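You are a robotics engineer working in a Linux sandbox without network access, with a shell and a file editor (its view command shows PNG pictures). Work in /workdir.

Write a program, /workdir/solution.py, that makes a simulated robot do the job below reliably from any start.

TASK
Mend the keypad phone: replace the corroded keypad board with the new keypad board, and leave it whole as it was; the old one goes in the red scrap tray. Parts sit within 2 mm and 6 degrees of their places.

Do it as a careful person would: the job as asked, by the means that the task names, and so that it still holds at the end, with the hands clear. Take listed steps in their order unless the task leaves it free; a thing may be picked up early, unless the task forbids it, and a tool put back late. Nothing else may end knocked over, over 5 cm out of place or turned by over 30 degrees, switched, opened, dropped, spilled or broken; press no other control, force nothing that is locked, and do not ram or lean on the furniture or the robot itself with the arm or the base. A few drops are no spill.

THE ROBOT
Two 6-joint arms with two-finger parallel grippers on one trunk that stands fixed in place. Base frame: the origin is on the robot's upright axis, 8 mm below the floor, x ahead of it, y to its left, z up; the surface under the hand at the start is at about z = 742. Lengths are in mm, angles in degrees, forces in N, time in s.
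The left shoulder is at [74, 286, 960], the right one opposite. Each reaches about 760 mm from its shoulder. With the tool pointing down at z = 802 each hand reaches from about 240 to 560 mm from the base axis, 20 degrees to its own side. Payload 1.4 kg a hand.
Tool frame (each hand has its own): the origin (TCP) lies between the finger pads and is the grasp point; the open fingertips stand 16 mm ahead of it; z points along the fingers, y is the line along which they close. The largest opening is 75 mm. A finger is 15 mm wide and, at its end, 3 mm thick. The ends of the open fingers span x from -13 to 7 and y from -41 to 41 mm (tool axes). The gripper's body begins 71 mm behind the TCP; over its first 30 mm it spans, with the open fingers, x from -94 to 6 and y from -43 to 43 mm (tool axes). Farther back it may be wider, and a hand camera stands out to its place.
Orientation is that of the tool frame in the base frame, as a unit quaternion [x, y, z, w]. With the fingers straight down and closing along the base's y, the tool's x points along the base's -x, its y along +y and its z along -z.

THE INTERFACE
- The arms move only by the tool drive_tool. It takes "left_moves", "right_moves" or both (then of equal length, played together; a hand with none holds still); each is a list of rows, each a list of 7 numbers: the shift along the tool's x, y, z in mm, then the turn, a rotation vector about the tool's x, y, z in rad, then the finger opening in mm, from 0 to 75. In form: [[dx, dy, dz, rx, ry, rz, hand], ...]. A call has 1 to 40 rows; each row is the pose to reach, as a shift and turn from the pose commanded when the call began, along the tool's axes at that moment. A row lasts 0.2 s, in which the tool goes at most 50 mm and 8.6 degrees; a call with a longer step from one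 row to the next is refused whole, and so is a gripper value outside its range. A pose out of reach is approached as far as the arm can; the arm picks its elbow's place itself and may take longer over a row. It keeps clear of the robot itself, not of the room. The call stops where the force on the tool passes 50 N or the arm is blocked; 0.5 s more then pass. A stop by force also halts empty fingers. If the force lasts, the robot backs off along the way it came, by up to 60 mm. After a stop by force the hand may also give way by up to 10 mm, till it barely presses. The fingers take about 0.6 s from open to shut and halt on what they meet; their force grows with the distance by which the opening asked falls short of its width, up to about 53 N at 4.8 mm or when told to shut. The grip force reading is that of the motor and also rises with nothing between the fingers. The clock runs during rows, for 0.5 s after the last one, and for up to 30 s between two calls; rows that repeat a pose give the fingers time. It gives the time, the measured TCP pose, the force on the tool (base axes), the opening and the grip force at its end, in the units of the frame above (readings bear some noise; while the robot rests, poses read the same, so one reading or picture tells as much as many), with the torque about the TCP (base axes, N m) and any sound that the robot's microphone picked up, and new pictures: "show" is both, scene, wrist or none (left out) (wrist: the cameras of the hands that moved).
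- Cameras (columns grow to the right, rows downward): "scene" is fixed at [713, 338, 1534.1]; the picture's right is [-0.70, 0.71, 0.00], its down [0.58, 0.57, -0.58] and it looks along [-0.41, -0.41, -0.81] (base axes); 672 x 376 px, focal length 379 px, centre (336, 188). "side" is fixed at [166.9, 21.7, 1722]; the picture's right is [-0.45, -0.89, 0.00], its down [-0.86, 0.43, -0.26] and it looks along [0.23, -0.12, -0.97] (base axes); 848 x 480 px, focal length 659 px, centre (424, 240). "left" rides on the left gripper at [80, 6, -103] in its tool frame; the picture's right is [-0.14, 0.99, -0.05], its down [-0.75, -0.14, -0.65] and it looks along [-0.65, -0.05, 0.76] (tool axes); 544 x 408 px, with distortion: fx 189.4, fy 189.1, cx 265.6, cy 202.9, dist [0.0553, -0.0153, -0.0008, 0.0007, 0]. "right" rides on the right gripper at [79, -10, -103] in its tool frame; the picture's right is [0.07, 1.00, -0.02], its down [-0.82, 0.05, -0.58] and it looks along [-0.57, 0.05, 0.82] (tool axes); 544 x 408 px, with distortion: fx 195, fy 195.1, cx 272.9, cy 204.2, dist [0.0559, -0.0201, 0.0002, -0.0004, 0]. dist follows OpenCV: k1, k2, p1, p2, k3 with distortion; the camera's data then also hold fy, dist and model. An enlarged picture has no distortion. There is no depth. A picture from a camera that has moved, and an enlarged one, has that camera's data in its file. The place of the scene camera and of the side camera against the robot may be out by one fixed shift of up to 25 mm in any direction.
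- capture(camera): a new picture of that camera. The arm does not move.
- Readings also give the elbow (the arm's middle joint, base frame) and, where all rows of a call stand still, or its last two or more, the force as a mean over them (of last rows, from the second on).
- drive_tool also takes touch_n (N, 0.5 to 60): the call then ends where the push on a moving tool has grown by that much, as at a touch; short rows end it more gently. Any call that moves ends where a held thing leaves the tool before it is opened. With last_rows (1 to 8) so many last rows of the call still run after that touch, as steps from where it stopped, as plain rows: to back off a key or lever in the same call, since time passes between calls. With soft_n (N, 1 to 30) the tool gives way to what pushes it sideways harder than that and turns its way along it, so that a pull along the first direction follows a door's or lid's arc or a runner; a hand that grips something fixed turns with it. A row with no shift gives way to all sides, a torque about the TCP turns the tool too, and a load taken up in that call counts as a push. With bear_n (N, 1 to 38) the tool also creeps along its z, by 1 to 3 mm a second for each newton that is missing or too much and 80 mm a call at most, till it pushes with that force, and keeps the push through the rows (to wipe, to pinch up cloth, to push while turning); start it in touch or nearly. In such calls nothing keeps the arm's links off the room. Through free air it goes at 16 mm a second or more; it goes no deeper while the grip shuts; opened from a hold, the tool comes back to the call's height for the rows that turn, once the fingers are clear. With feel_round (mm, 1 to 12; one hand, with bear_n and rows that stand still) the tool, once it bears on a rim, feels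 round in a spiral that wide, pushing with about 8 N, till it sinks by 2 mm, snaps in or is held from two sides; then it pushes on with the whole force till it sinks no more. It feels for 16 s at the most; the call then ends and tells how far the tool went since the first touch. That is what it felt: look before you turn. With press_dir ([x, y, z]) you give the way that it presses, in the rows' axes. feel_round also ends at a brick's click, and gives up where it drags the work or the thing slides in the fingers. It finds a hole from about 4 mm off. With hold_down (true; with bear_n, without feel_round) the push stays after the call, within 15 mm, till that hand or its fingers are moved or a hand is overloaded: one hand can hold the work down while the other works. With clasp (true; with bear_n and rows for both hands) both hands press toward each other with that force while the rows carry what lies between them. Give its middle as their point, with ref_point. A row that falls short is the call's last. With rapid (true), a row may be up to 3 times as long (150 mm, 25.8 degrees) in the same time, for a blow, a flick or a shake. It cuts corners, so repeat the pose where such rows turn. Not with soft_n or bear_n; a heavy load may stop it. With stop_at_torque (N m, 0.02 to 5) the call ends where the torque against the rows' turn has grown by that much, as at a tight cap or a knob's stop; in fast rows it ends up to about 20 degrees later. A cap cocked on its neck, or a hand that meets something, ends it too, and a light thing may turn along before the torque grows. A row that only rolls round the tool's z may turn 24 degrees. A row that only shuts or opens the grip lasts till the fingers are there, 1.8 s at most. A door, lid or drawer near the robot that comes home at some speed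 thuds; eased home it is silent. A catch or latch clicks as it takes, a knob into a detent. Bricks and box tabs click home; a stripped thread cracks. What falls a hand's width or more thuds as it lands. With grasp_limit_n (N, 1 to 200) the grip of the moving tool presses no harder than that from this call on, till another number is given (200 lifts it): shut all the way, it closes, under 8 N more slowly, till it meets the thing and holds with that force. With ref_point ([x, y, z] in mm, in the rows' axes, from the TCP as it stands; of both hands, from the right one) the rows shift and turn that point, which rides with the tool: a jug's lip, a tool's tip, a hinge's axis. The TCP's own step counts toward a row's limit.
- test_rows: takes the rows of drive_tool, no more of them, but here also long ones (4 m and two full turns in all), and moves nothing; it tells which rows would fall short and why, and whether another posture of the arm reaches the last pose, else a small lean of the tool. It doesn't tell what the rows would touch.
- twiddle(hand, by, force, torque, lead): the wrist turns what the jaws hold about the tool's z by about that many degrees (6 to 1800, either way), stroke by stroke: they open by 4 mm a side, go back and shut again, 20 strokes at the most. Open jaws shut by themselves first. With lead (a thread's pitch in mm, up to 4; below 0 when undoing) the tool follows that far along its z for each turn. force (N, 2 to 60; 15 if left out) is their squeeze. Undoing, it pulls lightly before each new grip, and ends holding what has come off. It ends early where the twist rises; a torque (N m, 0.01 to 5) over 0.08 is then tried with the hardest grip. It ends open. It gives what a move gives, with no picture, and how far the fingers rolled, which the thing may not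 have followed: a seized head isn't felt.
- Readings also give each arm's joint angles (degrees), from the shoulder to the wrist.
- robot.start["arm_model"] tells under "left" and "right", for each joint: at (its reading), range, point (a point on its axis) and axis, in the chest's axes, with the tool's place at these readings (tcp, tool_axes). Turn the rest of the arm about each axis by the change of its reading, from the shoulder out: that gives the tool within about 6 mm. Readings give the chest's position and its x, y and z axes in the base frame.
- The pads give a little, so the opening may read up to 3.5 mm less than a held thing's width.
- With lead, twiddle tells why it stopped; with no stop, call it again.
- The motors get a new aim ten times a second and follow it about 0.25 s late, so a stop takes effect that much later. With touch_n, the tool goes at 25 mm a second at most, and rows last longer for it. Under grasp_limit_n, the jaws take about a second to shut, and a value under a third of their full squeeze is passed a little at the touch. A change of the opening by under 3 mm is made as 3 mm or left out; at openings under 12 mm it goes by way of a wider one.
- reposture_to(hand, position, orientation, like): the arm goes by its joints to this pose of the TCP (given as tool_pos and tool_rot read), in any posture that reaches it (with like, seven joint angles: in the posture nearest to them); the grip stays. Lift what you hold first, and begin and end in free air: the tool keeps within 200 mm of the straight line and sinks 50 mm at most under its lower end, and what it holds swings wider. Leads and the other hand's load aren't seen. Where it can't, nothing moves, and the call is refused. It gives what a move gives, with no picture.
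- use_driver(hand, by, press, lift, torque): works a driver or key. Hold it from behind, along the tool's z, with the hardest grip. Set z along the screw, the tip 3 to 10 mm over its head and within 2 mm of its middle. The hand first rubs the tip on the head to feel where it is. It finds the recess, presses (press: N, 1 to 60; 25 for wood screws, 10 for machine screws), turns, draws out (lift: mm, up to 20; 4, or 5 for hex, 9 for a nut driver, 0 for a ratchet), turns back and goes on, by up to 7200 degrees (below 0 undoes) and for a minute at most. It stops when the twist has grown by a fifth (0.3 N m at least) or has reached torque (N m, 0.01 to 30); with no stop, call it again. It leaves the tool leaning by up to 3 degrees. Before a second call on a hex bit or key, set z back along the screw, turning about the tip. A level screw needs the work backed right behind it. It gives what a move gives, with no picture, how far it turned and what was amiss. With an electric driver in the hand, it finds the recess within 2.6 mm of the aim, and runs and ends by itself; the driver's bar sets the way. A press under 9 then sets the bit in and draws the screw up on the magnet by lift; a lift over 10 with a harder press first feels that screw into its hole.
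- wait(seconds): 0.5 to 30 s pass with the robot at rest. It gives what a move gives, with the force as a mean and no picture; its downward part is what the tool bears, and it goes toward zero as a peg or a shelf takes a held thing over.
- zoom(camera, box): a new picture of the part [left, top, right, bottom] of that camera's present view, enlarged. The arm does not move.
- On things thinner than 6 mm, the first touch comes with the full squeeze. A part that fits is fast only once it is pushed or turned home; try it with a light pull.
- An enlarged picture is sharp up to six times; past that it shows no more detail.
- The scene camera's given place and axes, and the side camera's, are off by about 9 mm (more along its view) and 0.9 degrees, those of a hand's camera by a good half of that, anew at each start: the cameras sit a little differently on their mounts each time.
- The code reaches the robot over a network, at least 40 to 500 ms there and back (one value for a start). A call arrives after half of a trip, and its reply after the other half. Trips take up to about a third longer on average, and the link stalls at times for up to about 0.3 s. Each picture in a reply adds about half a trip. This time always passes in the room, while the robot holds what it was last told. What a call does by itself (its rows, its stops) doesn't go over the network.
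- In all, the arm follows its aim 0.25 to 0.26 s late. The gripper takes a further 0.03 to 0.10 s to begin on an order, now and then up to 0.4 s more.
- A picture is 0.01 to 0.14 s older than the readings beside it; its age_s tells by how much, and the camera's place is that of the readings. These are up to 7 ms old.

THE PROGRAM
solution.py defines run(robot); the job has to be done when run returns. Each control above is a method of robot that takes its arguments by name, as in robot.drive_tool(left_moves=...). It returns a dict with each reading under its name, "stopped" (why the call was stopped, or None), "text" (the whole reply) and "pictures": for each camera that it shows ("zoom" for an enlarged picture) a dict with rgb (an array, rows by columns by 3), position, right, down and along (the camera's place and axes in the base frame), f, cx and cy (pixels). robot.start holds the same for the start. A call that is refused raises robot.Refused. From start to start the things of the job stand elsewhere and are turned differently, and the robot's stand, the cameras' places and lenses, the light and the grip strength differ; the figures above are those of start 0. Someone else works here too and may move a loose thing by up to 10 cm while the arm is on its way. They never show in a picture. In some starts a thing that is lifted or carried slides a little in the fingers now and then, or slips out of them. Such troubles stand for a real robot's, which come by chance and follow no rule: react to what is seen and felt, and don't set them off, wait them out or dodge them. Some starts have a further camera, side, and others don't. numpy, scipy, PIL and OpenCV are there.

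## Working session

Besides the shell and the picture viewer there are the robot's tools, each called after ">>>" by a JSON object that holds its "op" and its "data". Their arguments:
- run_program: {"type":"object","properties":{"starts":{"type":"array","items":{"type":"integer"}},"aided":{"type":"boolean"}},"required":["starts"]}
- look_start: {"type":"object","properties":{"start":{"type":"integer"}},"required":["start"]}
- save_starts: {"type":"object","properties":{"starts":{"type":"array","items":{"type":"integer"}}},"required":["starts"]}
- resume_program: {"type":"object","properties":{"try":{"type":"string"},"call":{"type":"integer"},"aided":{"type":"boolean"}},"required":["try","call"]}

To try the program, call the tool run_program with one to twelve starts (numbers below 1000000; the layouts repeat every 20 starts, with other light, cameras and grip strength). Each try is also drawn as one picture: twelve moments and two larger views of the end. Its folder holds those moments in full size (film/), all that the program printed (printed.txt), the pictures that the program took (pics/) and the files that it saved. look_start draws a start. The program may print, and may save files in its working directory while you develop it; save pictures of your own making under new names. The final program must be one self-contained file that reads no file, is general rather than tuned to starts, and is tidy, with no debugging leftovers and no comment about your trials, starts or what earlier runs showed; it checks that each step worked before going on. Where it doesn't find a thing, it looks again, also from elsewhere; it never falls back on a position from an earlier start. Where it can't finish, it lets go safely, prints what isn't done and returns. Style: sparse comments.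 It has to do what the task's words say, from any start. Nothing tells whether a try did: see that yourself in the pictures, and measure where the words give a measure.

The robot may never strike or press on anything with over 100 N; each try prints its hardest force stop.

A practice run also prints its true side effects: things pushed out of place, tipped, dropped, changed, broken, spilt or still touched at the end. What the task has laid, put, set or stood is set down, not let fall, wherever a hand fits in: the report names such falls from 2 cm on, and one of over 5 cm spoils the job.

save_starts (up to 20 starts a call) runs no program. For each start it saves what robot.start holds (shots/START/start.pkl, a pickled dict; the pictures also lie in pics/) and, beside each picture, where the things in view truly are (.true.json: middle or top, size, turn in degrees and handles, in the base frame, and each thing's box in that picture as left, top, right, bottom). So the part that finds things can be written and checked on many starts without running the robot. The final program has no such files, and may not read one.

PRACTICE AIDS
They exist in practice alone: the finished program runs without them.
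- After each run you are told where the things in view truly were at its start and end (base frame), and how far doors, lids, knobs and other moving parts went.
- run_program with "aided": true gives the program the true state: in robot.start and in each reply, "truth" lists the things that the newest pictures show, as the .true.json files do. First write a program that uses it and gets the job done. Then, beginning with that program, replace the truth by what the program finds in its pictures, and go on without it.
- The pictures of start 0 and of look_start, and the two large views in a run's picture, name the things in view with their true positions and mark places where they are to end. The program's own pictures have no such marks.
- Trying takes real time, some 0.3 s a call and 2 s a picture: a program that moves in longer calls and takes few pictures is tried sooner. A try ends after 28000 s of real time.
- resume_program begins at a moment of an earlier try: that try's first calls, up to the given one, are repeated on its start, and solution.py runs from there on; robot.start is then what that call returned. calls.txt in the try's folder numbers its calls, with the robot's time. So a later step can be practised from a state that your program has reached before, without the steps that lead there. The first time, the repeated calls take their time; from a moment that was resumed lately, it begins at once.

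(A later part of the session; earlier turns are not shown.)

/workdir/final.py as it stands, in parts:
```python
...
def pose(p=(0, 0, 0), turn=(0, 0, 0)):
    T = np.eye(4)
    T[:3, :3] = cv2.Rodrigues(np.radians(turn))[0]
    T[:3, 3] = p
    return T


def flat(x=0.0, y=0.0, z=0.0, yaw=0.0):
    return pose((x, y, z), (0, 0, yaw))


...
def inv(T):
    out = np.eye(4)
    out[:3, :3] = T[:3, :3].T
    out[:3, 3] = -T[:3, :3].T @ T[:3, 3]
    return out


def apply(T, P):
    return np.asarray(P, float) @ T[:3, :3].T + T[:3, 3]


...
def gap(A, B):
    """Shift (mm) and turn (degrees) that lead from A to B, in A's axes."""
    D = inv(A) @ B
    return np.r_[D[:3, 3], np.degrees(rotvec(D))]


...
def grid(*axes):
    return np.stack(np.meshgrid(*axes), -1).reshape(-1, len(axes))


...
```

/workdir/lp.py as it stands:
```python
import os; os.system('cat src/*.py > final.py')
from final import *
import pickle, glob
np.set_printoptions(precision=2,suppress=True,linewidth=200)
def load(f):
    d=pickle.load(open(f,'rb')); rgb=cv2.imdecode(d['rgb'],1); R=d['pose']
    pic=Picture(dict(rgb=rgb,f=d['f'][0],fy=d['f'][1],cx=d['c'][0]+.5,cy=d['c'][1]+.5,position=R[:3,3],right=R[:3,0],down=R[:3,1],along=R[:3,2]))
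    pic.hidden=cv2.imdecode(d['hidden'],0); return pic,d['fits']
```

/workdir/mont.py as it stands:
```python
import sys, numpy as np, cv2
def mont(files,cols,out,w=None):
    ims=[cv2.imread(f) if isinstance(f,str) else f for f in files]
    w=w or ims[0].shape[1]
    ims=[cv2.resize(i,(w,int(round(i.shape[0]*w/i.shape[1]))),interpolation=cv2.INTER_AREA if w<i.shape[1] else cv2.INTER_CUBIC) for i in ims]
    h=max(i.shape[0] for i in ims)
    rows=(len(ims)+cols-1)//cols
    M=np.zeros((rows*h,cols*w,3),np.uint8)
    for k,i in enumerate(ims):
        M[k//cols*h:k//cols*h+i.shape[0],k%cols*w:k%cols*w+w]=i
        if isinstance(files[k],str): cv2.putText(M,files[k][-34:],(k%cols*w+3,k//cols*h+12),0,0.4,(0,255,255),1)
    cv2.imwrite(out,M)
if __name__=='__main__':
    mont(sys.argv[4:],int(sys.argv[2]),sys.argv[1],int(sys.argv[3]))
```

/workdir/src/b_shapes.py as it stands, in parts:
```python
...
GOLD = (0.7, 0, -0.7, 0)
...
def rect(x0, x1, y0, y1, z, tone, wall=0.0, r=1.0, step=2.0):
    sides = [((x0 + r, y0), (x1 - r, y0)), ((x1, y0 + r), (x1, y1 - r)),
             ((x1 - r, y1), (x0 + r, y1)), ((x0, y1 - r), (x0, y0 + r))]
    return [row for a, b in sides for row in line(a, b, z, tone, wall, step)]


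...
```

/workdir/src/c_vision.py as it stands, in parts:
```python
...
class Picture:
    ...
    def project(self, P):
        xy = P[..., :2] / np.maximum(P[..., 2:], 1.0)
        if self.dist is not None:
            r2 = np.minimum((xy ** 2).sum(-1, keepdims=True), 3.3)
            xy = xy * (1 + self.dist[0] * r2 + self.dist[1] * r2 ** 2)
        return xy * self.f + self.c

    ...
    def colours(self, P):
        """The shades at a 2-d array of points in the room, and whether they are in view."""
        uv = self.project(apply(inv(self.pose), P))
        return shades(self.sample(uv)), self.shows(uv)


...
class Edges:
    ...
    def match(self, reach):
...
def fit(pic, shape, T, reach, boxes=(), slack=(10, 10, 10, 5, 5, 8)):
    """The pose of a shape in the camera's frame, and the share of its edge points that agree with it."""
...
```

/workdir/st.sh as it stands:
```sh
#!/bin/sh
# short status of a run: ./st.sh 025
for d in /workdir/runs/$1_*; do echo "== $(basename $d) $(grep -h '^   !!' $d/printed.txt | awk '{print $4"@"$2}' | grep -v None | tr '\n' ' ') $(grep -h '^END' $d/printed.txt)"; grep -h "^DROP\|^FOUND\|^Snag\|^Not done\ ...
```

>>> {"op": "run_program", "data": {"starts": [2,4,6,13,16,19], "aided": true}}

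```text
start 2: the program ran to its end; ended at 732 s after 419 calls; force stops 0; side effects: none; picture: runs/040_start2/film.png
truly, at the start (base frame, mm): new keypad board middle [523.0, -307.0, 746.0], turned 98.0 degrees; grey rubber keypad middle [323.0, -42.0, 764.0], turned -91.0 degrees; small phone display middle [367.0, -43.0, 763.0], turned -91.0 degrees; black back shell middle [345.0, -42.0, 753.0], turned -91.0 degrees; orange front cover middle [345.0, -42.0, 759.0], turned -91.0 degrees; scrap top [461.0, 188.0, 740.0], turned -106.0 degrees; red scrap tray middle [461.0, 188.0, 749.0], turned -106.0 degrees; leaflet middle [647.0, -30.0, 871.0], turned -93.0 degrees; narrow board rest middle [519.0, -308.0, 740.0], turned -109.0 degrees
truly, at the end (base frame, mm): new keypad board middle [523.0, -307.0, 746.0], turned 98.0 degrees; white mid frame middle [306.0, -123.0, 739.0], turned -91.0 degrees; grey rubber keypad middle [284.0, -122.0, 745.0], turned -91.0 degrees; small phone display middle [328.0, -123.0, 743.0], turned -91.0 degrees; gold earpiece middle [297.0, -113.0, 753.0], turned -78.0 degrees; black back shell middle [346.0, -42.0, 753.0], turned -91.0 degrees; orange front cover middle [289.0, 64.0, 746.0], turned -81.0 degrees; corroded keypad board middle [319.0, 256.0, 755.0], turned -106.0 degrees; scrap top [364.0, 266.0, 740.0], turned -106.0 degrees; red scrap tray middle [364.0, 266.0, 749.0], turned -106.0 degrees; narrow board rest middle [519.0, -308.0, 740.0], turned -109.0 degrees
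y0.0 t0.0) err [ 2.7  4.  -5. ] [-1.1  0.3  0.2] short -4.9 F [0.2 0.1 0.3]  e119
END t 732 cpu 48
=============================================================================================================================================================================================================================================================================================================================================================================================================================================================================================================================================================================================================================================================================================================================================================================================================================================================================================================================================================================================================================================================================================================================================================================================================================================================================================================================================================================================================================================================================================================================================================================================================================================================================================================================================================================================================================================================================================================================================================================================================================================================================================================================================================================================================================================================================================================================================================================================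===================================================================================================

start 4: the program ran to its end; ended at 610 s after 265 calls; force stops 0; side effects: none; picture: runs/040_start4/film.png
truly, at the start (base frame, mm): new keypad board middle [321.0, -403.0, 753.0], turned -95.0 degrees; grey rubber keypad middle [269.0, -70.0, 772.0], turned -95.0 degrees; small phone display middle [314.0, -74.0, 770.0], turned -95.0 degrees; black back shell middle [292.0, -72.0, 760.0], turned -95.0 degrees; orange front cover middle [292.0, -72.0, 767.0], turned -95.0 degrees; scrap top [400.0, 220.0, 747.0], turned -148.0 degrees; leaflet middle [516.0, -99.0, 870.0], turned -102.0 degrees; narrow board rest middle [327.0, -401.0, 748.0], turned -95.0 degrees; red scrap tray middle [400.0, 220.0, 755.0], turned -148.0 degrees
truly, at the end (base frame, mm): new keypad board middle [321.0, -403.0, 753.0], turned -95.0 degrees; white mid frame middle [306.0, -150.0, 746.0], turned -95.0 degrees; grey rubber keypad middle [282.0, -148.0, 752.0], turned -95.0 degrees; small phone display middle [328.0, -152.0, 750.0], turned -94.0 degrees; gold earpiece middle [355.0, -154.0, 750.0], turned -95.0 degrees; black back shell middle [292.0, -72.0, 760.0], turned -95.0 degrees; orange front cover middle [289.0, 32.0, 753.0], turned -95.0 degrees; corroded keypad board middle [290.0, -16.0, 751.0], turned -95.0 degrees; scrap top [400.0, 220.0, 747.0], turned -148.0 degrees; narrow board rest middle [327.0, -401.0, 748.0], turned -95.0 degrees; coiled cable middle [347.0, 634.0, 915.0]; red scrap tray middle [400.0, 220.0, 755.0], turned -148.0 degrees; bottom right small parts cabinet drawer middle [537.0, 644.0, 937.0], slid to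 0.0 (shut 0.0, open 125.0); third right small parts cabinet drawer middle [537.0, 644.0, 1010.0], slid to 0.0 (shut 0.0, open 125.0); second right small parts cabinet drawer middle [537.0, 644.0, 1083.0], slid to 0.0 (shut 0.0, open 125.0); leaflet middle [516.0, -99.0, 870.0], turned -102.0 degrees
truly, parts that move: bottom right small parts cabinet drawer slides from 0 (shut) to 125 (open) mm: 0 at the start, 0 to 0 on the way, 0 at the end; third right small parts cabinet drawer slides from 0 (shut) to 125 (open) mm: 0 at the start, 0 to 0 on the way, 0 at the end; second right small parts cabinet drawer slides from 0 (shut) to 125 (open) mm: 0 at the start, 0 to 0 on the way, 0 at the end
0 t0.0) err [-3.2  0.4 -4. ] [ 1.4 -0.3  0.4] short -4.0 F [-0.4  1.3 -0.4]  e119
END t 610 cpu 32
=========================================================================================================================================================================================================================================================================================================================================================================================================================================================================================================================================================================================================================================================================================================================================================================================================================================================================================================================================================================================================================================================================================================================================================================================================================================================================================================================================================================================================================================================================================================================================================================================================================================================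=======================================================================================================================================================================================================================================================================================================================================================================================================================================================================================================================================================================================================================================================================================================================================================================================================================================

start 6: the program ran to its end; ended at 2098 s after 1389 calls; force stops 0; side effects: none; picture: runs/040_start6/film.png
truly, at the start (base frame, mm): new keypad board middle [479.0, -320.0, 752.0], turned 113.0 degrees; grey rubber keypad middle [299.0, -40.0, 770.0], turned -96.0 degrees; small phone display middle [342.0, -45.0, 768.0], turned -96.0 degrees; black back shell middle [321.0, -43.0, 759.0], turned -96.0 degrees; orange front cover middle [321.0, -43.0, 765.0], turned -96.0 degrees; scrap top [452.0, 287.0, 747.0], turned -102.0 degrees; narrow board rest middle [475.0, -318.0, 747.0], turned -93.0 degrees; leaflet middle [577.0, -57.0, 872.0], turned -102.0 degrees; red scrap tray middle [452.0, 287.0, 755.0], turned -102.0 degrees
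truly, at the end (base frame, mm): new keypad board middle [322.0, -42.0, 760.0], turned -96.0 degrees; white mid frame middle [321.0, -42.0, 765.0], turned -96.0 degrees; grey rubber keypad middle [298.0, -41.0, 770.0], turned -96.0 degrees; small phone display middle [343.0, -45.0, 768.0], turned -96.0 degrees; gold earpiece middle [328.0, -175.0, 746.0], turned -88.0 degrees; black back shell middle [321.0, -43.0, 759.0], turned -96.0 degrees; orange front cover middle [274.0, 67.0, 752.0], turned -96.0 degrees; corroded keypad board middle [456.0, 284.0, 748.0], turned -102.0 degrees; scrap top [451.0, 282.0, 747.0], turned -102.0 degrees; narrow board rest middle [475.0, -318.0, 747.0], turned -93.0 degrees; red scrap tray middle [451.0, 282.0, 755.0], turned -102.0 degrees; coiled cable middle [417.0, 711.0, 914.0]; bottom right small parts cabinet drawer middle [573.0, 670.0, 937.0], slid to 0.0 (shut 0.0, open 125.0)
truly, parts that move: bottom right small parts cabinet drawer slides from 0 (shut) to 125 (open) mm: 0 at the start, 0 to 0 on the way, 0 at the end; third right small parts cabinet drawer slides from 0 (shut) to 125 (open) mm: 0 at the start, 0 to 0 on the way, 0 at the end; top drawer slides from 0 (shut) to 475 (open) mm: 0 at the start, 0 to 0 on the way, 0 at the end; second drawer slides from 0 (shut) to 475 (open) mm: 0 at the start, 0 to 0 on the way, 0 at the end
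t0.0) err [ 2.9 -1.4 -2.2] [-0.1 -0.5  0.6] short -2.2 F [ 0.2  0.3 -0.4]  e118
END t 2098 cpu 114
=============================================================================================================================================================================================================================================================================================================================================================================================================================================================================================================================================================================================================================================================================================================================================================================================================================================================================================================================================================================================================================================================================================================================================================================================================================================================================================================================================================================================================================================================================================================================================================================================================================================================================================================================================================================================================================================================================================================================================================================================================================================================================================================================================================================================================================================================================================================================================================================================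===================================================================================================

start 13: the program ran to its end; ended at 601 s after 258 calls; force stops 0; side effects: none; picture: runs/040_start13/film.png
truly, at the start (base frame, mm): new keypad board middle [335.0, -173.0, 748.0], turned -79.0 degrees; grey rubber keypad middle [284.0, 18.0, 766.0], turned -100.0 degrees; small phone display middle [327.0, 11.0, 764.0], turned -100.0 degrees; black back shell middle [306.0, 14.0, 755.0], turned -100.0 degrees; orange front cover middle [306.0, 14.0, 761.0], turned -100.0 degrees; scrap top [471.0, 310.0, 743.0], turned -92.0 degrees; narrow board rest middle [332.0, -175.0, 743.0], turned -53.0 degrees; leaflet middle [542.0, -31.0, 881.0], turned -100.0 degrees; red scrap tray middle [471.0, 310.0, 751.0], turned -92.0 degrees
truly, at the end (base frame, mm): new keypad board middle [335.0, -173.0, 748.0], turned -79.0 degrees; white mid frame middle [312.0, 98.0, 742.0], turned -100.0 degrees; grey rubber keypad middle [291.0, 103.0, 747.0], turned -100.0 degrees; small phone display middle [333.0, 98.0, 746.0], turned -100.0 degrees; gold earpiece middle [359.0, 90.0, 745.0], turned -100.0 degrees; black back shell middle [306.0, 14.0, 755.0], turned -100.0 degrees; orange front cover middle [275.0, -281.0, 748.0], turned -98.0 degrees; corroded keypad board middle [341.0, 59.0, 749.0], turned -96.0 degrees; scrap top [471.0, 310.0, 743.0], turned -92.0 degrees; red scrap tray middle [471.0, 310.0, 751.0], turned -92.0 degrees; narrow board rest middle [332.0, -175.0, 743.0], turned -53.0 degrees
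0 t0.0) err [-1.7 -1.8 -2.2] [-0.3  0.8 -0.1] short -2.3 F [-0.5 -0.5 -0.8]  e119
END t 601 cpu 13
=============================================================================================================================================================================================================================================================================================================================================================================================================================================================================================================================================================================================================================================================================================================================================================================================================================================================================================================================================================================================================================================================================================================================================================================================================================================================================================================================================================================================================================================================================================================================================================================================================================================================================================================================================================================================================================================================================================================================================================================================================================================================================================================================================================================================================================================================================================================================================================================================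===================================================================================================

start 16: the program ran to its end; ended at 758 s after 329 calls; force stops 0; side effects: none; picture: runs/040_start16/film.png
truly, at the start (base frame, mm): new keypad board middle [389.0, -222.0, 743.0], turned 99.0 degrees; grey rubber keypad middle [286.0, -18.0, 762.0], turned -85.0 degrees; small phone display middle [332.0, -13.0, 760.0], turned -85.0 degrees; black back shell middle [310.0, -16.0, 750.0], turned -85.0 degrees; orange front cover middle [310.0, -16.0, 757.0], turned -85.0 degrees; scrap top [410.0, 314.0, 737.0], turned -50.0 degrees; narrow board rest middle [388.0, -220.0, 737.0], turned -79.0 degrees; red scrap tray middle [410.0, 314.0, 745.0], turned -50.0 degrees; leaflet middle [566.0, 10.0, 865.0], turned -89.0 degrees
truly, at the end (base frame, mm): new keypad board middle [310.0, -15.0, 752.0], turned -85.0 degrees; white mid frame middle [310.0, -15.0, 756.0], turned -85.0 degrees; grey rubber keypad middle [286.0, -18.0, 762.0], turned -85.0 degrees; small phone display middle [332.0, -13.0, 760.0], turned -85.0 degrees; gold earpiece middle [361.0, -11.0, 760.0], turned -85.0 degrees; black back shell middle [310.0, -16.0, 750.0], turned -85.0 degrees; orange front cover middle [310.0, -16.0, 757.0], turned -85.0 degrees; corroded keypad board middle [410.0, 314.0, 739.0], turned -49.0 degrees; scrap top [409.0, 314.0, 737.0], turned -50.0 degrees; red scrap tray middle [409.0, 314.0, 745.0], turned -50.0 degrees; narrow board rest middle [388.0, -220.0, 737.0], turned -79.0 degrees; bottom right small parts cabinet drawer middle [423.0, 732.0, 927.0], slid to 0.0 (shut 0.0, open 125.0); third right small parts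 cabinet drawer middle [423.0, 732.0, 1000.0], slid to 0.0 (shut 0.0, open 125.0); second right small parts cabinet drawer middle [423.0, 732.0, 1073.0], slid to 0.0 (shut 0.0, open 125.0)
truly, parts that move: bottom right small parts cabinet drawer slides from 0 (shut) to 125 (open) mm: 0 at the start, 0 to 0 on the way, 0 at the end; third right small parts cabinet drawer slides from 0 (shut) to 125 (open) mm: 0 at the start, 0 to 0 on the way, 0 at the end; second right small parts cabinet drawer slides from 0 (shut) to 125 (open) mm: 0 at the start, 0 to 0 on the way, 0 at the end
0 t0.0) err [-3.6  0.2 -2.5] [-0.2  0.4 -0. ] short -2.6 F [-1.6  0.5 -0.6]  e120
END t 758 cpu 45
==========================================================================================================================================================================================================================================================================================================================================================================================================================================================================================================================================================================================================================================================================================================================================================================================================================================================================================================================================================================================================================================================================================================================================================================================================================================================================================================================================================================================================================================================================================================================================================================================================================================================================================================================================================================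======================================================================================================================================================================================================================================================================================================================================================================================================================================================================================================================================================================================================================================================================================================================

start 19: the program ran to its end; ended at 821 s after 346 calls; force stops 0; side effects: none; picture: runs/040_start19/film.png
truly, at the start (base frame, mm): new keypad board middle [519.0, -412.0, 741.0], turned 31.0 degrees; grey rubber keypad middle [384.0, -66.0, 759.0], turned -95.0 degrees; small phone display middle [429.0, -69.0, 758.0], turned -95.0 degrees; black back shell middle [407.0, -67.0, 748.0], turned -95.0 degrees; orange front cover middle [407.0, -67.0, 754.0], turned -95.0 degrees; scrap top [523.0, 201.0, 735.0], turned -101.0 degrees; red scrap tray middle [523.0, 201.0, 743.0], turned -101.0 degrees; leaflet middle [635.0, -102.0, 856.0], turned -100.0 degrees; narrow board rest middle [517.0, -411.0, 735.0], turned -128.0 degrees
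truly, at the end (base frame, mm): new keypad board middle [407.0, -68.0, 749.0], turned -95.0 degrees; white mid frame middle [407.0, -68.0, 754.0], turned -95.0 degrees; grey rubber keypad middle [384.0, -66.0, 759.0], turned -94.0 degrees; small phone display middle [429.0, -69.0, 758.0], turned -95.0 degrees; gold earpiece middle [456.0, -72.0, 758.0], turned -94.0 degrees; black back shell middle [407.0, -67.0, 748.0], turned -95.0 degrees; orange front cover middle [407.0, -67.0, 754.0], turned -95.0 degrees; corroded keypad board middle [524.0, 202.0, 737.0], turned -101.0 degrees; scrap top [523.0, 201.0, 735.0], turned -101.0 degrees; coiled cable middle [462.0, 648.0, 902.0]; narrow board rest middle [517.0, -411.0, 735.0], turned -128.0 degrees; red scrap tray middle [523.0, 201.0, 743.0], turned -101.0 degrees; privacy film pack middle [100.0, -724.0, 643.0], turned -5.0 degrees
0 t0.0) err [-2.8  0.7 -4.8] [-0.   0.4  0.4] short -4.8 F [-0.7  0.4 -0.5]  e121
END t 821 cpu 16
====================================================================================================================================================================================================================================================================================================================================================================================================================================================================================================================================================================================================================================================================================================================================================================================================================================================================================================================================================================================================================================================================================================================================================================================================================================================================================================================================================================================================================================================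============================================================================================================================================================================================================================================================================================================================================================================================================================================================================================================================================================================================================================================================================================================================================================================================================================================================================================================================================================================================================================================
```

```bash
cd /workdir && ./st.sh 040 | cut -c1-95 | awk '!seen[$0]++' | head -90
```

```text
== 040_start13 pop@121  END t 601 cpu 13
      1 DROP mid frame (-13.8,87.3,27.1 y0.0 t0.4) t 225
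      1 FOUND mid frame (-15.9,86.1,-8.1 y0.0 t0.2) v023
      1 DROP corroded board (9.8,51.5,28.0 y1.6 t0.4) t 284
      1 FOUND corroded board (9.0,50.1,2.0 y3.5 t3.1) v029
      1 Snag: the grip on the corroded board is 0.0 mm wide.
      1 Snag: the fingers don't get down beside the corroded board.
      1 FOUND slid [ 42 -36] (11.6,49.0,0.9 y4.1 t3.6) False v039
      1 FOUND slid [ 36 -36] (17.3,50.0,1.0 y4.8 t3.3) False v048
      1 Snag: the grip on the corroded board is 0.3 mm wide.
      1 FOUND slid [ 66 -66] (26.2,50.2,1.0 y3.7 t3.5) False v056
      1 Not done: putting the corroded board in the tray, fitting the new board, putting the fr
== 040_start16 pop@118 snap@745  END t 758 cpu 45
      1 DROP mid frame (5.1,79.6,23.8 y-0.5 t0.4) t 211
      1 FOUND mid frame (11.7,79.3,-10.7 y-0.9 t0.8) v028
      1 DROP corroded board (4.3,64.3,28.5 y6.8 t0.4) t 290
      1 FOUND corroded board (3.7,65.3,5.9 y6.5 t0.4) v036
      1 DROP new board (-34.1,-103.7,22.2 y45.3 t0.8) t 437
      1 FOUND new board (-27.6,-105.3,12.2 y43.7 t0.5) v055
      1 FOUND slid [ 0 18] (9.1,96.1,-8.6 y0.3 t0.2) False v069
      1 DROP mid frame (8.5,88.4,26.9 y0.6 t0.2) t 569
      1 FOUND mid frame (13.1,89.8,-9.0 y0.8 t0.1) v074
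      1 Snag: the fingers don't get down beside the mid frame.
      1 The phone is mended and the corroded board is in the scrap tray.
== 040_start19 pop@110 snap@171 pop@224 snap@809  END t 821 cpu 16
      1 FOUND new board (143.4,-334.9,0.3 y125.9 t0.1) v012
      1 Snag: the phone came out with its cover.
      1 DROP mid frame (-78.7,78.9,20.2 y-0.1 t1.1) t 307
      1 FOUND mid frame (-81.8,79.5,-7.8 y-0.7 t1.3) v034
      1 DROP corroded board (13.5,104.0,32.5 y-2.5 t0.6) t 368
      1 FOUND corroded board (9.6,115.2,-6.5 y-12.7 t5.6) v040
      1 DROP new board (8.5,-70.2,25.1 y36.8 t0.6) t 520
      1 FOUND new board (25.7,-83.7,-5.3 y16.9 t6.5) v055
      1 FOUND slid [ 0 18] (-81.2,102.0,-8.1 y0.2 t0.5) False v068
      1 DROP mid frame (-69.6,85.9,28.0 y0.1 t0.1) t 645
      1 FOUND mid frame (-72.1,88.5,-8.0 y-0.3 t0.3) v073
== 040_start2 pop,@108 snap@109  END t 732 cpu 48
      1 DROP mid frame (-41.1,-80.6,29.1 y-0.1 t0.3) t 209
      1 FOUND mid frame (-38.8,-79.9,-8.3 y-0.2 t0.5) v024
      1 DROP corroded board (15.6,86.1,31.2 y-5.5 t0.8) t 262
      1 FOUND corroded board (18.9,75.0,4.0 y7.4 t19.3) v029
      2 Snag: the grip on the corroded board is 0.0 mm wide.
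      1 FOUND slid [42 24] (73.0,106.5,3.9 y7.3 t18.9) True v038
      1 FOUND corroded board (30.6,79.6,2.1 y15.7 t18.8) v040
      2 Snag: the fingers don't get down beside the corroded board.
      1 FOUND slid [30 18] (71.6,106.3,3.6 y15.6 t19.2) True v048
      1 FOUND corroded board (42.9,86.7,3.2 y21.0 t25.4) v051
      1 Snag: the left arm stopped in row 16 (left hand): the held thing left the tool; the com
      1 FOUND corroded board (60.8,225.8,17.5 y-14.7 t17.3) v057
      1 Snag: the tray isn't where it was.
      1 FOUND corroded board (64.3,358.1,9.4 y-14.6 t14.4) v070
      1 FOUND corroded board (-30.9,302.2,16.6 y-14.4 t16.2) v086
      1 Snag: the scrap tray isn't found.
== 040_start4 pop@110  END t 610 cpu 32
      1 DROP mid frame (23.5,-80.9,27.9 y-0.0 t0.7) t 200
      1 FOUND mid frame (22.4,-77.6,-8.6 y0.4 t1.3) v024
      1 DROP corroded board (-6.4,64.0,26.2 y0.2 t0.5) t 273
      1 FOUND corroded board (5.4,60.3,-5.2 y-0.0 t16.4) v030
      1 FOUND slid [ -6 -18] (-0.5,58.6,-2.6 y-0.2 t13.6) False v043
      1 FOUND slid [  6 -18] (-1.0,55.4,0.9 y-0.2 t8.8) False v053
      1 Snag: the corroded board isn't where it was.
      1 FOUND slid [-24 -12] (-6.5,55.2,-1.9 y0.0 t16.0) False v063
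== 040_start6 pop@117  END t 2098 cpu 114
      1 DROP mid frame (-6.2,-88.4,28.1 y0.3 t0.3) t 209
      1 FOUND mid frame (-4.4,-91.9,-8.7 y-1.3 t0.2) v025
      1 DROP corroded board (4.8,36.4,27.0 y-0.7 t0.0) t 265
      1 FOUND corroded board (8.2,54.3,-4.4 y-3.8 t16.6) v030
      1 Snag: the right arm stopped in row 5 (right hand): the held thing left the tool; the co
      1 FOUND new board (21.5,-196.5,-8.5 y-89.6 t0.7) v047
      1 DROP new board (8.8,-74.3,23.0 y-32.9 t1.1) t 496
      1 FOUND new board (10.7,-76.9,3.2 y-27.7 t10.0) v051
      1 DROP mid frame (-5.5,-87.5,27.6 y-1.6 t0.4) t 583
      1 FOUND mid frame (-5.2,-90.2,-9.0 y-1.5 t0.1) v062
      9 Snag: the earpiece isn't found.
      1 Not done: having the small parts in their places, putting the cover back, pressing the 
```

```bash
cd /workdir && f=runs/040_start2/printed.txt; n=$(grep -n "^FOUND.*v057" $f | head -1 | cut -d: -f1); sed -n "$n,\$p" $f | grep -v "q 0.[0-4]" | grep "tray\|^Snag\|^> p\|finger\|board r" | cut -c1-125 | head -32; python3 mont.py view/a.png 4 420 runs/040_start2/v0{57,59,60,61,63,66,70,86}.jpg
```

```text
> search scrap tray t 496
> spot left scrap tray False t 505
   v058 l scrap tray r 14 q 0.57 [-4.  11.4 -6.   0.   0.   0.2] (338.5,-46.1,734.4 y0.2 t0.0)
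   v058 l scrap tray r 4 q 0.56 [ 0.1  0.7  0.   0.   0.  -0.2] (338.6,-45.4,734.4 y-0.0 t0.0)
   v059 l scrap tray r 14 q 0.61 [-2.  -0.2 -6.   0.   0.   0.3] (457.2,190.2,734.4 y-15.2 t0.0)
   v059 l scrap tray r 4 q 0.61 [-0.1  0.1  0.   0.   0.   0. ] (457.2,190.3,734.4 y-15.2 t0.0)
> spot left scrap tray False t 508
   v060 l scrap tray r 14 q 0.64 [-4.  10.7 -6.   0.   0.   1. ] (338.1,-44.9,734.4 y0.0 t0.0)
   v060 l scrap tray r 4 q 0.62 [ 0.4  0.1  0.   0.   0.  -0.1] (338.5,-44.8,734.4 y-0.1 t0.0)
   v061 l scrap tray r 14 q 0.68 [-1.2  0.1 -6.   0.   0.   0.3] (457.9,190.6,734.4 y-15.3 t0.0)
   v061 l scrap tray r 4 q 0.66 [-0.  0.  0.  0.  0. -0.] (457.8,190.7,734.4 y-15.3 t0.0)
> pick corroded board left 25 0 t 508
   v062 l corroded board r 4 q 0.81 [ 4.1  0.6 -5.1 -0.3 -1.4 -0.2] (406.3,181.3,753.8 y-15.2 t15.9)
   v063 l corroded board r 4 q 0.93 [ 1.6  0.  -2.2 -0.2 -1.  -0.2] (407.2,181.1,751.2 y-15.3 t14.9)
   fingers 0 43.8
   v064 l corroded board r 4 q 0.85 [ 1.6  0.9  0.3  0.4 -0.3 -0.3] (405.6,181.3,768.1 y-15.7 t15.2)
> put_in_tray left (457.8,190.7,737.9 y-15.3 t0.0) t 532
   v065 l corroded board r 4 q 0.87 [-0.1  0.   0.1  0.1  0.  -0. ] (425.5,191.0,773.5 y-15.4 t0.8)
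> spot left scrap tray t 537
Snag: the tray isn't where it was.
> put_on_table left (368.6,315.7,734.4 y-15.3 t0.0) t 538
   v066 l corroded board r 14 q 0.89 [-0.3 -0.   0.3 -0.5  5.2 -0.2] (376.4,315.7,756.5 y-15.5 t3.8)
   fingers 55.8 55.7
   v068 l corroded board r 14 q 0.69 [-2.9 -2.9 11.8  0.3 12.4 -1.8] (407.0,313.7,752.2 y-15.0 t12.4)
   v068 l corroded board r 4 q 0.73 [ 0.8  0.  -0.1 -0.1  2.2  0.1] (407.8,313.5,752.0 y-14.9 t14.6)
   v070 l corroded board r 14 q 0.89 [-3.2 18.5  5.3  0.1 14.3  0.9] (408.0,313.5,751.7 y-14.9 t14.3)
   v070 l corroded board r 14 q 0.92 [-3.1 -1.5  5.1  0.4 14.   0.9] (408.0,313.5,751.5 y-14.9 t14.0)
> search scrap tray t 563
> spot left scrap tray False t 574
   v072 l scrap tray r 14 q 0.56 [-4.3 11.6 -6.   0.   0.   0. ] (336.9,-45.9,734.4 y0.0 t0.0)
   v072 l scrap tray r 4 q 0.54 [ 0.   0.9  0.   0.   0.  -0.3] (337.0,-45.0,734.4 y-0.2 t0.0)
> spot left scrap tray False t 579
```

View /workdir/view/a.png

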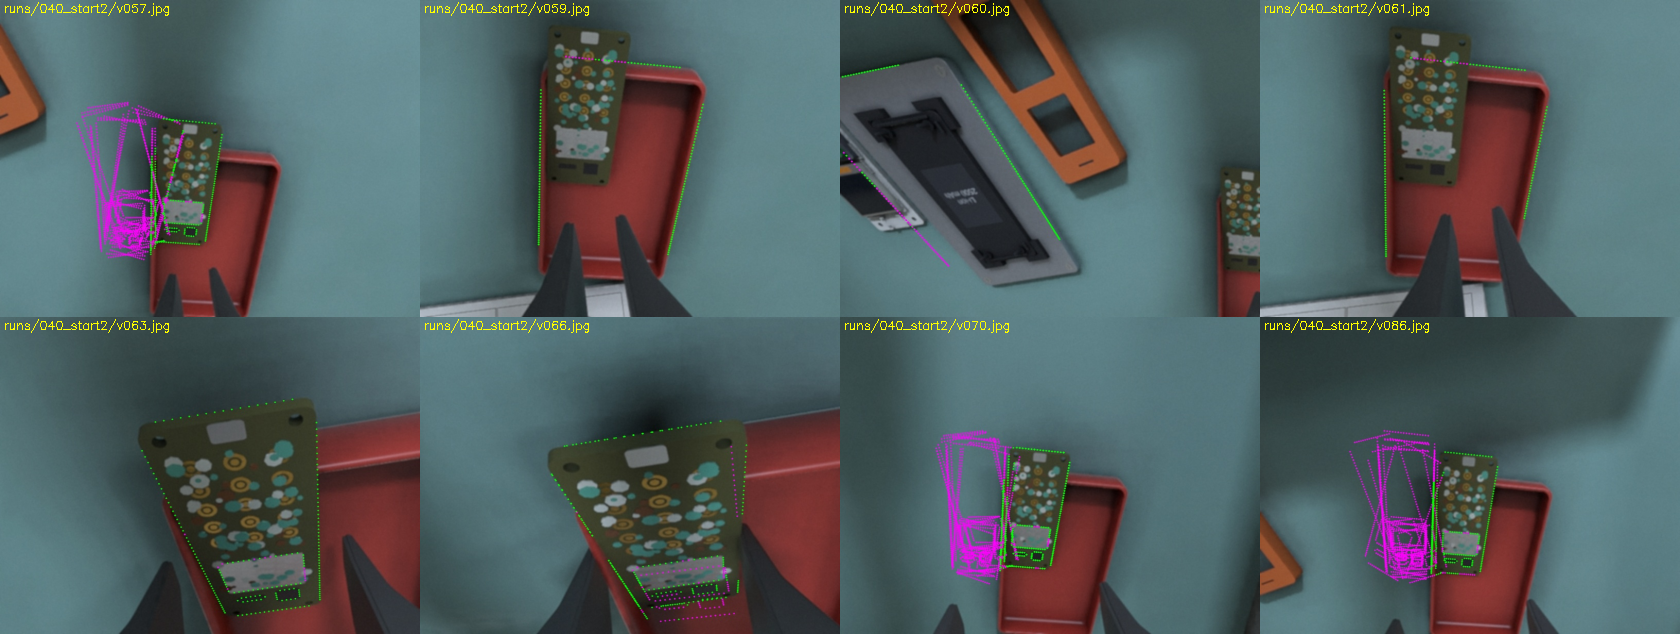

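```bash
cd /workdir; python3 - <<'EOF'
import re,glob,numpy as np
W={'front cover':52,'mid frame':44,'corroded board':42,'new board':42}; out={k:[] for k in W}
for f in glob.glob('runs/029_*/printed.txt')+glob.glob('runs/03[489]_*/printed.txt')+glob.glob('runs/040_*/printed.txt'):
    sc={}; cur=None; hand=None
    for l in open(f):
        m=re.match(r'  scale (\w)\w+ (\S+)',l)
        if m: sc[m[1]]=float(m[2])
        m=re.match(r'   v\d+ (\w) (front cover|mid frame|corroded board|new board)',l)
        if m: hand,cur=m[1],m[2]
        m=re.match(r'   fingers 0 (\S+)',l)
        if m and float(m[1])>5: out[cur].append(round(float(m[1])-W[cur]*sc.get(hand,list(sc.values())[0]),1))
for k,v in out.items(): v=sorted(v); print(k,len(v),v[:4],np.median(v),v[-6:])
EOF
grep -n "earpiece r" runs/040_start6/printed.txt | cut -c1-120 | head -12; python3 mont.py view/a.png 3 500 $(grep "earpiece r" runs/040_start6/printed.txt | grep "(3[23][0-9].[0-9],-1[678]" | awk '{print "runs/040_start6/"$1".jpg"}' | uniq | head -3)
```

```text
front cover 75 [-1.0, -1.0, -1.0, -1.0] -0.8 [-0.3, -0.3, -0.2, -0.2, -0.1, -0.1]
mid frame 67 [-0.6, -0.6, -0.6, -0.5] -0.3 [-0.1, -0.1, -0.1, -0.1, -0.0, 0.0]
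corroded board 55 [-0.6, -0.6, -0.6, -0.5] -0.3 [0.1, 0.1, 0.1, 2.7, 2.7, 9.1]
new board 63 [-0.5, -0.5, -0.5, -0.5] -0.4 [-0.1, -0.1, -0.1, -0.1, 0.0, -0.0]
355:   v073 r earpiece r 4 q 0.02 [-0.1 -0.   0.1  0.1  0.1  0. ] (379.1,-55.8,764.7 y-6.5 t0.0)
356:   v073 r earpiece r 14 q 0.06 [ 8.4  0.5  0.1  0.1  0.1 -0. ] (387.6,-56.3,764.7 y-6.5 t0.0)
363:   v074 r earpiece r 14 q 0.14 [ 0.6  3.6 -6.   0.   0.   1.3] (332.6,-181.9,741.8 y91.3 t0.0)
364:   v074 r earpiece r 14 q 0.57 [-0.6  3.  -6.   0.   0.   0.8] (336.8,-185.5,741.8 y-179.2 t0.0)
365:   v074 r earpiece r 4 q 0.28 [-0.8  0.1  0.   0.   0.   0.2] (337.6,-185.6,741.8 y-179.0 t0.0)
366:   v074 r earpiece r 14 q 0.14 [-0.6 -3.6 -6.   0.   0.   1.3] (332.6,-181.9,741.8 y-88.7 t0.0)
367:   v074 r earpiece r 14 q 0.57 [ 0.6 -3.  -6.   0.   0.   0.8] (336.8,-185.5,741.8 y0.8 t0.0)
368:   v074 r earpiece r 4 q 0.28 [ 0.8 -0.1  0.   0.   0.  -0.2] (337.6,-185.6,741.8 y0.6 t0.0)
369:   v075 r earpiece r 14 q 0.02 [-2.7 -2.4 -6.   0.   0.   0. ] (403.6,-190.2,741.8 y90.0 t0.0)
370:   v075 r earpiece r 14 q 0.02 [-2.4  2.7 -6.   0.   0.   0. ] (403.6,-190.2,741.8 y180.0 t0.0)
371:   v075 r earpiece r 14 q 0.02 [ 2.7  2.4 -6.   0.   0.   0. ] (403.6,-190.2,741.8 y-90.0 t0.0)
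372:   v075 r earpiece r 14 q 0.02 [ 2.4 -2.7 -6.   0.   0.   0. ] (403.6,-190.2,741.8 y0.0 t0.0)
```

View /workdir/view/a.png

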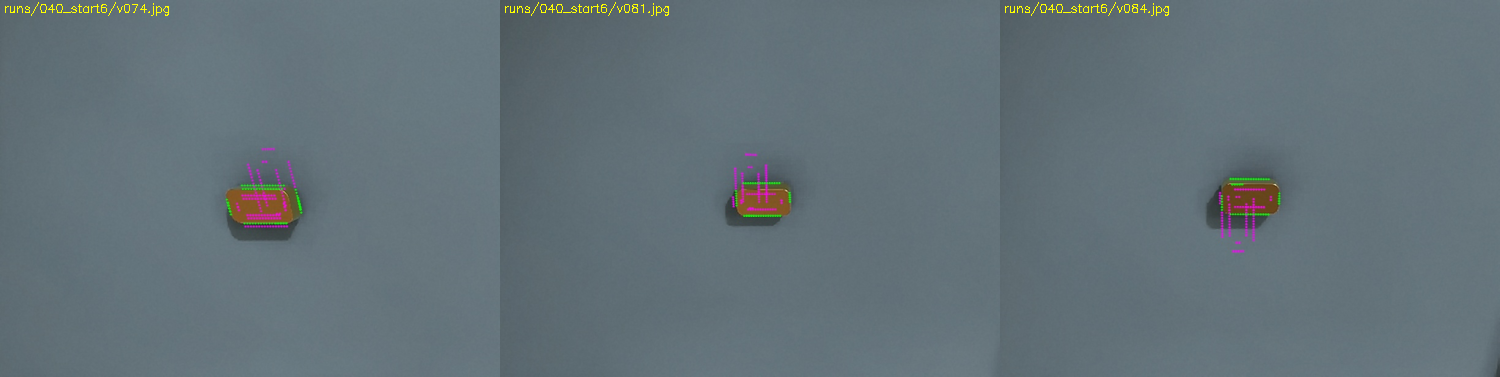

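```bash
cd /workdir && cat > rid2.py <<'EOF'
from lp import *
import re,sys
def up(pic,T):
    places=[grid((-0.5,0.5,1.5),ys,[6.3]) for ys in ((-3,3),(-7,7))]
    c=np.median(pic.colours(apply(pic.pose@T,places))[0],axis=1)
    return (c[1]-c[0])@np.array([GOLD,(1,0,0,0)]).T
cases=[]
for d in sorted(glob.glob('runs/034_*')+glob.glob('runs/029_*')):
    txt=open(d+'/printed.txt').read()
    if '> install front' not in txt: continue
    v=re.findall(r'(v\d+) . mid frame',txt.split('> install front')[0])[-1]
    pic,fits=load(f'{d}/{v}.pkl'); cases.append((d[5:],pic,fits[-1][-2]@flat(50.1,0,3.4)))
cases=cases[::2]
for v in (74,81,84):
    pic,fits=load(f'runs/040_start6/v0{v}.pkl'); cases.append(('down',pic,max(fits,key=lambda f:f[-1])[-2]))
for d,v,T in (('039_start13',27,flat(33,35,0,88)),('039_start18',28,flat(20,26,0,85))):
    pic,fits=load(f'runs/{d}/v0{v}.pkl'); cases.append((d,pic,fits[-1][-2]@T))
tiles=[]
for n,pic,S in cases:
    s=''
    for wall in (4,5.2,6.3):
        sh=np.array(rect(-4.15, 4.15, -8.05, 8.05, 6.3, GOLD, wall, 2.5, 0.5))
        F,q=fit(pic,sh,S,4)
        g=gap(S,F); eye=inv(S)[:3,3]; ray=g[:3]-eye; p=g[:3]-ray*g[2]/ray[2]
        s+=' | %.2f %5.1f %5.1f z%5.1f y%5.1f'%(q,p[0],p[1],g[2],g[5])
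    print(n.ljust(12),s,up(pic,F))
    u,v=pic.project(F[:3,3]); tiles.append(cv2.resize(cv2.getRectSubPix(pic.rgb,(90,90),(u,v))[...,::-1],(200,200),interpolation=cv2.INTER_CUBIC))
cv2.imwrite('view/a.png',np.vstack([np.hstack(tiles[:7]),np.hstack(tiles[-7:])]))
EOF
python3 rid2.py
```

```text
029_start22   | 0.83  -1.3  -0.1 z -4.3 y  0.1 | 0.94  -0.2  -0.1 z -2.4 y  0.3 | 0.94   0.3  -0.1 z -7.1 y -0.2 [0.57 1.05]
029_start27   | 0.69  -1.3   0.4 z -6.9 y -0.1 | 0.78  -0.1   0.4 z -7.1 y  0.1 | 0.72   0.9   0.4 z -7.8 y -0.5 [0.26 0.77]
029_start29   | 0.94  -1.5  -0.1 z -7.3 y  0.0 | 0.94   0.1  -0.1 z -3.4 y  0.1 | 0.94   0.5  -0.1 z -7.7 y -0.2 [0.44 0.97]
029_start31   | 0.81  -1.3   0.1 z -7.3 y -0.2 | 0.81  -0.1   0.3 z -1.5 y -0.4 | 0.91   0.5   0.1 z -8.7 y -0.2 [0.39 0.93]
029_start35   | 0.94  -1.5   0.1 z -7.3 y -0.2 | 0.63  -0.1   0.1 z -6.0 y  0.4 | 0.78   0.6   0.1 z -8.0 y -0.6 [0.49 0.98]
034_start24   | 0.88  -0.7  -0.8 z -9.0 y  0.3 | 0.85   0.7  -0.7 z -6.9 y  0.0 | 0.93   1.2  -0.8 z-12.0 y  0.3 [0.49 0.96]
034_start33   | 0.94  -1.3  -0.0 z -6.1 y -0.1 | 0.83   0.2  -0.1 z -4.4 y  0.2 | 0.89   0.7  -0.0 z -8.2 y -0.5 [0.48 0.94]
034_start37   | 0.94  -1.5   0.2 z -6.9 y  0.1 | 0.87  -0.2   0.2 z -6.9 y  0.0 | 0.65   0.9   0.2 z -8.0 y -0.8 [0.28 0.72]
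034_start39   | 0.81  -1.2   0.1 z -6.3 y  0.3 | 0.75  -0.5   0.6 z-13.3 y  0.9 | 0.52   0.8   0.8 z-11.5 y  0.8 [0.35 1.02]
down          | 0.94  -0.4   0.0 z  0.6 y  0.0 | 0.93  -0.7   0.2 z -5.1 y  0.1 | 0.94  -0.2   0.5 z-14.7 y  0.0 [0. 0.]
down          | 0.50   0.1  -0.7 z -1.6 y  0.1 | 0.94  -0.3  -0.2 z-10.4 y -0.9 | 0.94  -0.6  -0.2 z-12.1 y -0.6 [-0.    0.01]
down          | 0.50  -1.4  -0.2 z -9.7 y  0.5 | 0.94  -0.2  -0.2 z -7.6 y  0.2 | 0.94  -0.4  -0.2 z -8.1 y  0.2 [-0.   -0.01]
039_start13   | 0.89  -3.7  -4.4 z  1.5 y -1.1 | 0.89  -3.7  -5.2 z  1.8 y -0.9 | 0.89  -3.8  -5.9 z  2.2 y -0.7 [-0.39 -0.17]
039_start18   | 0.89   0.3   0.2 z  2.6 y  0.3 | 0.89   0.4  -0.4 z  0.7 y -0.2 | 0.89   0.5  -1.0 z -1.0 y -0.4 [-0.12 -0.05]
```

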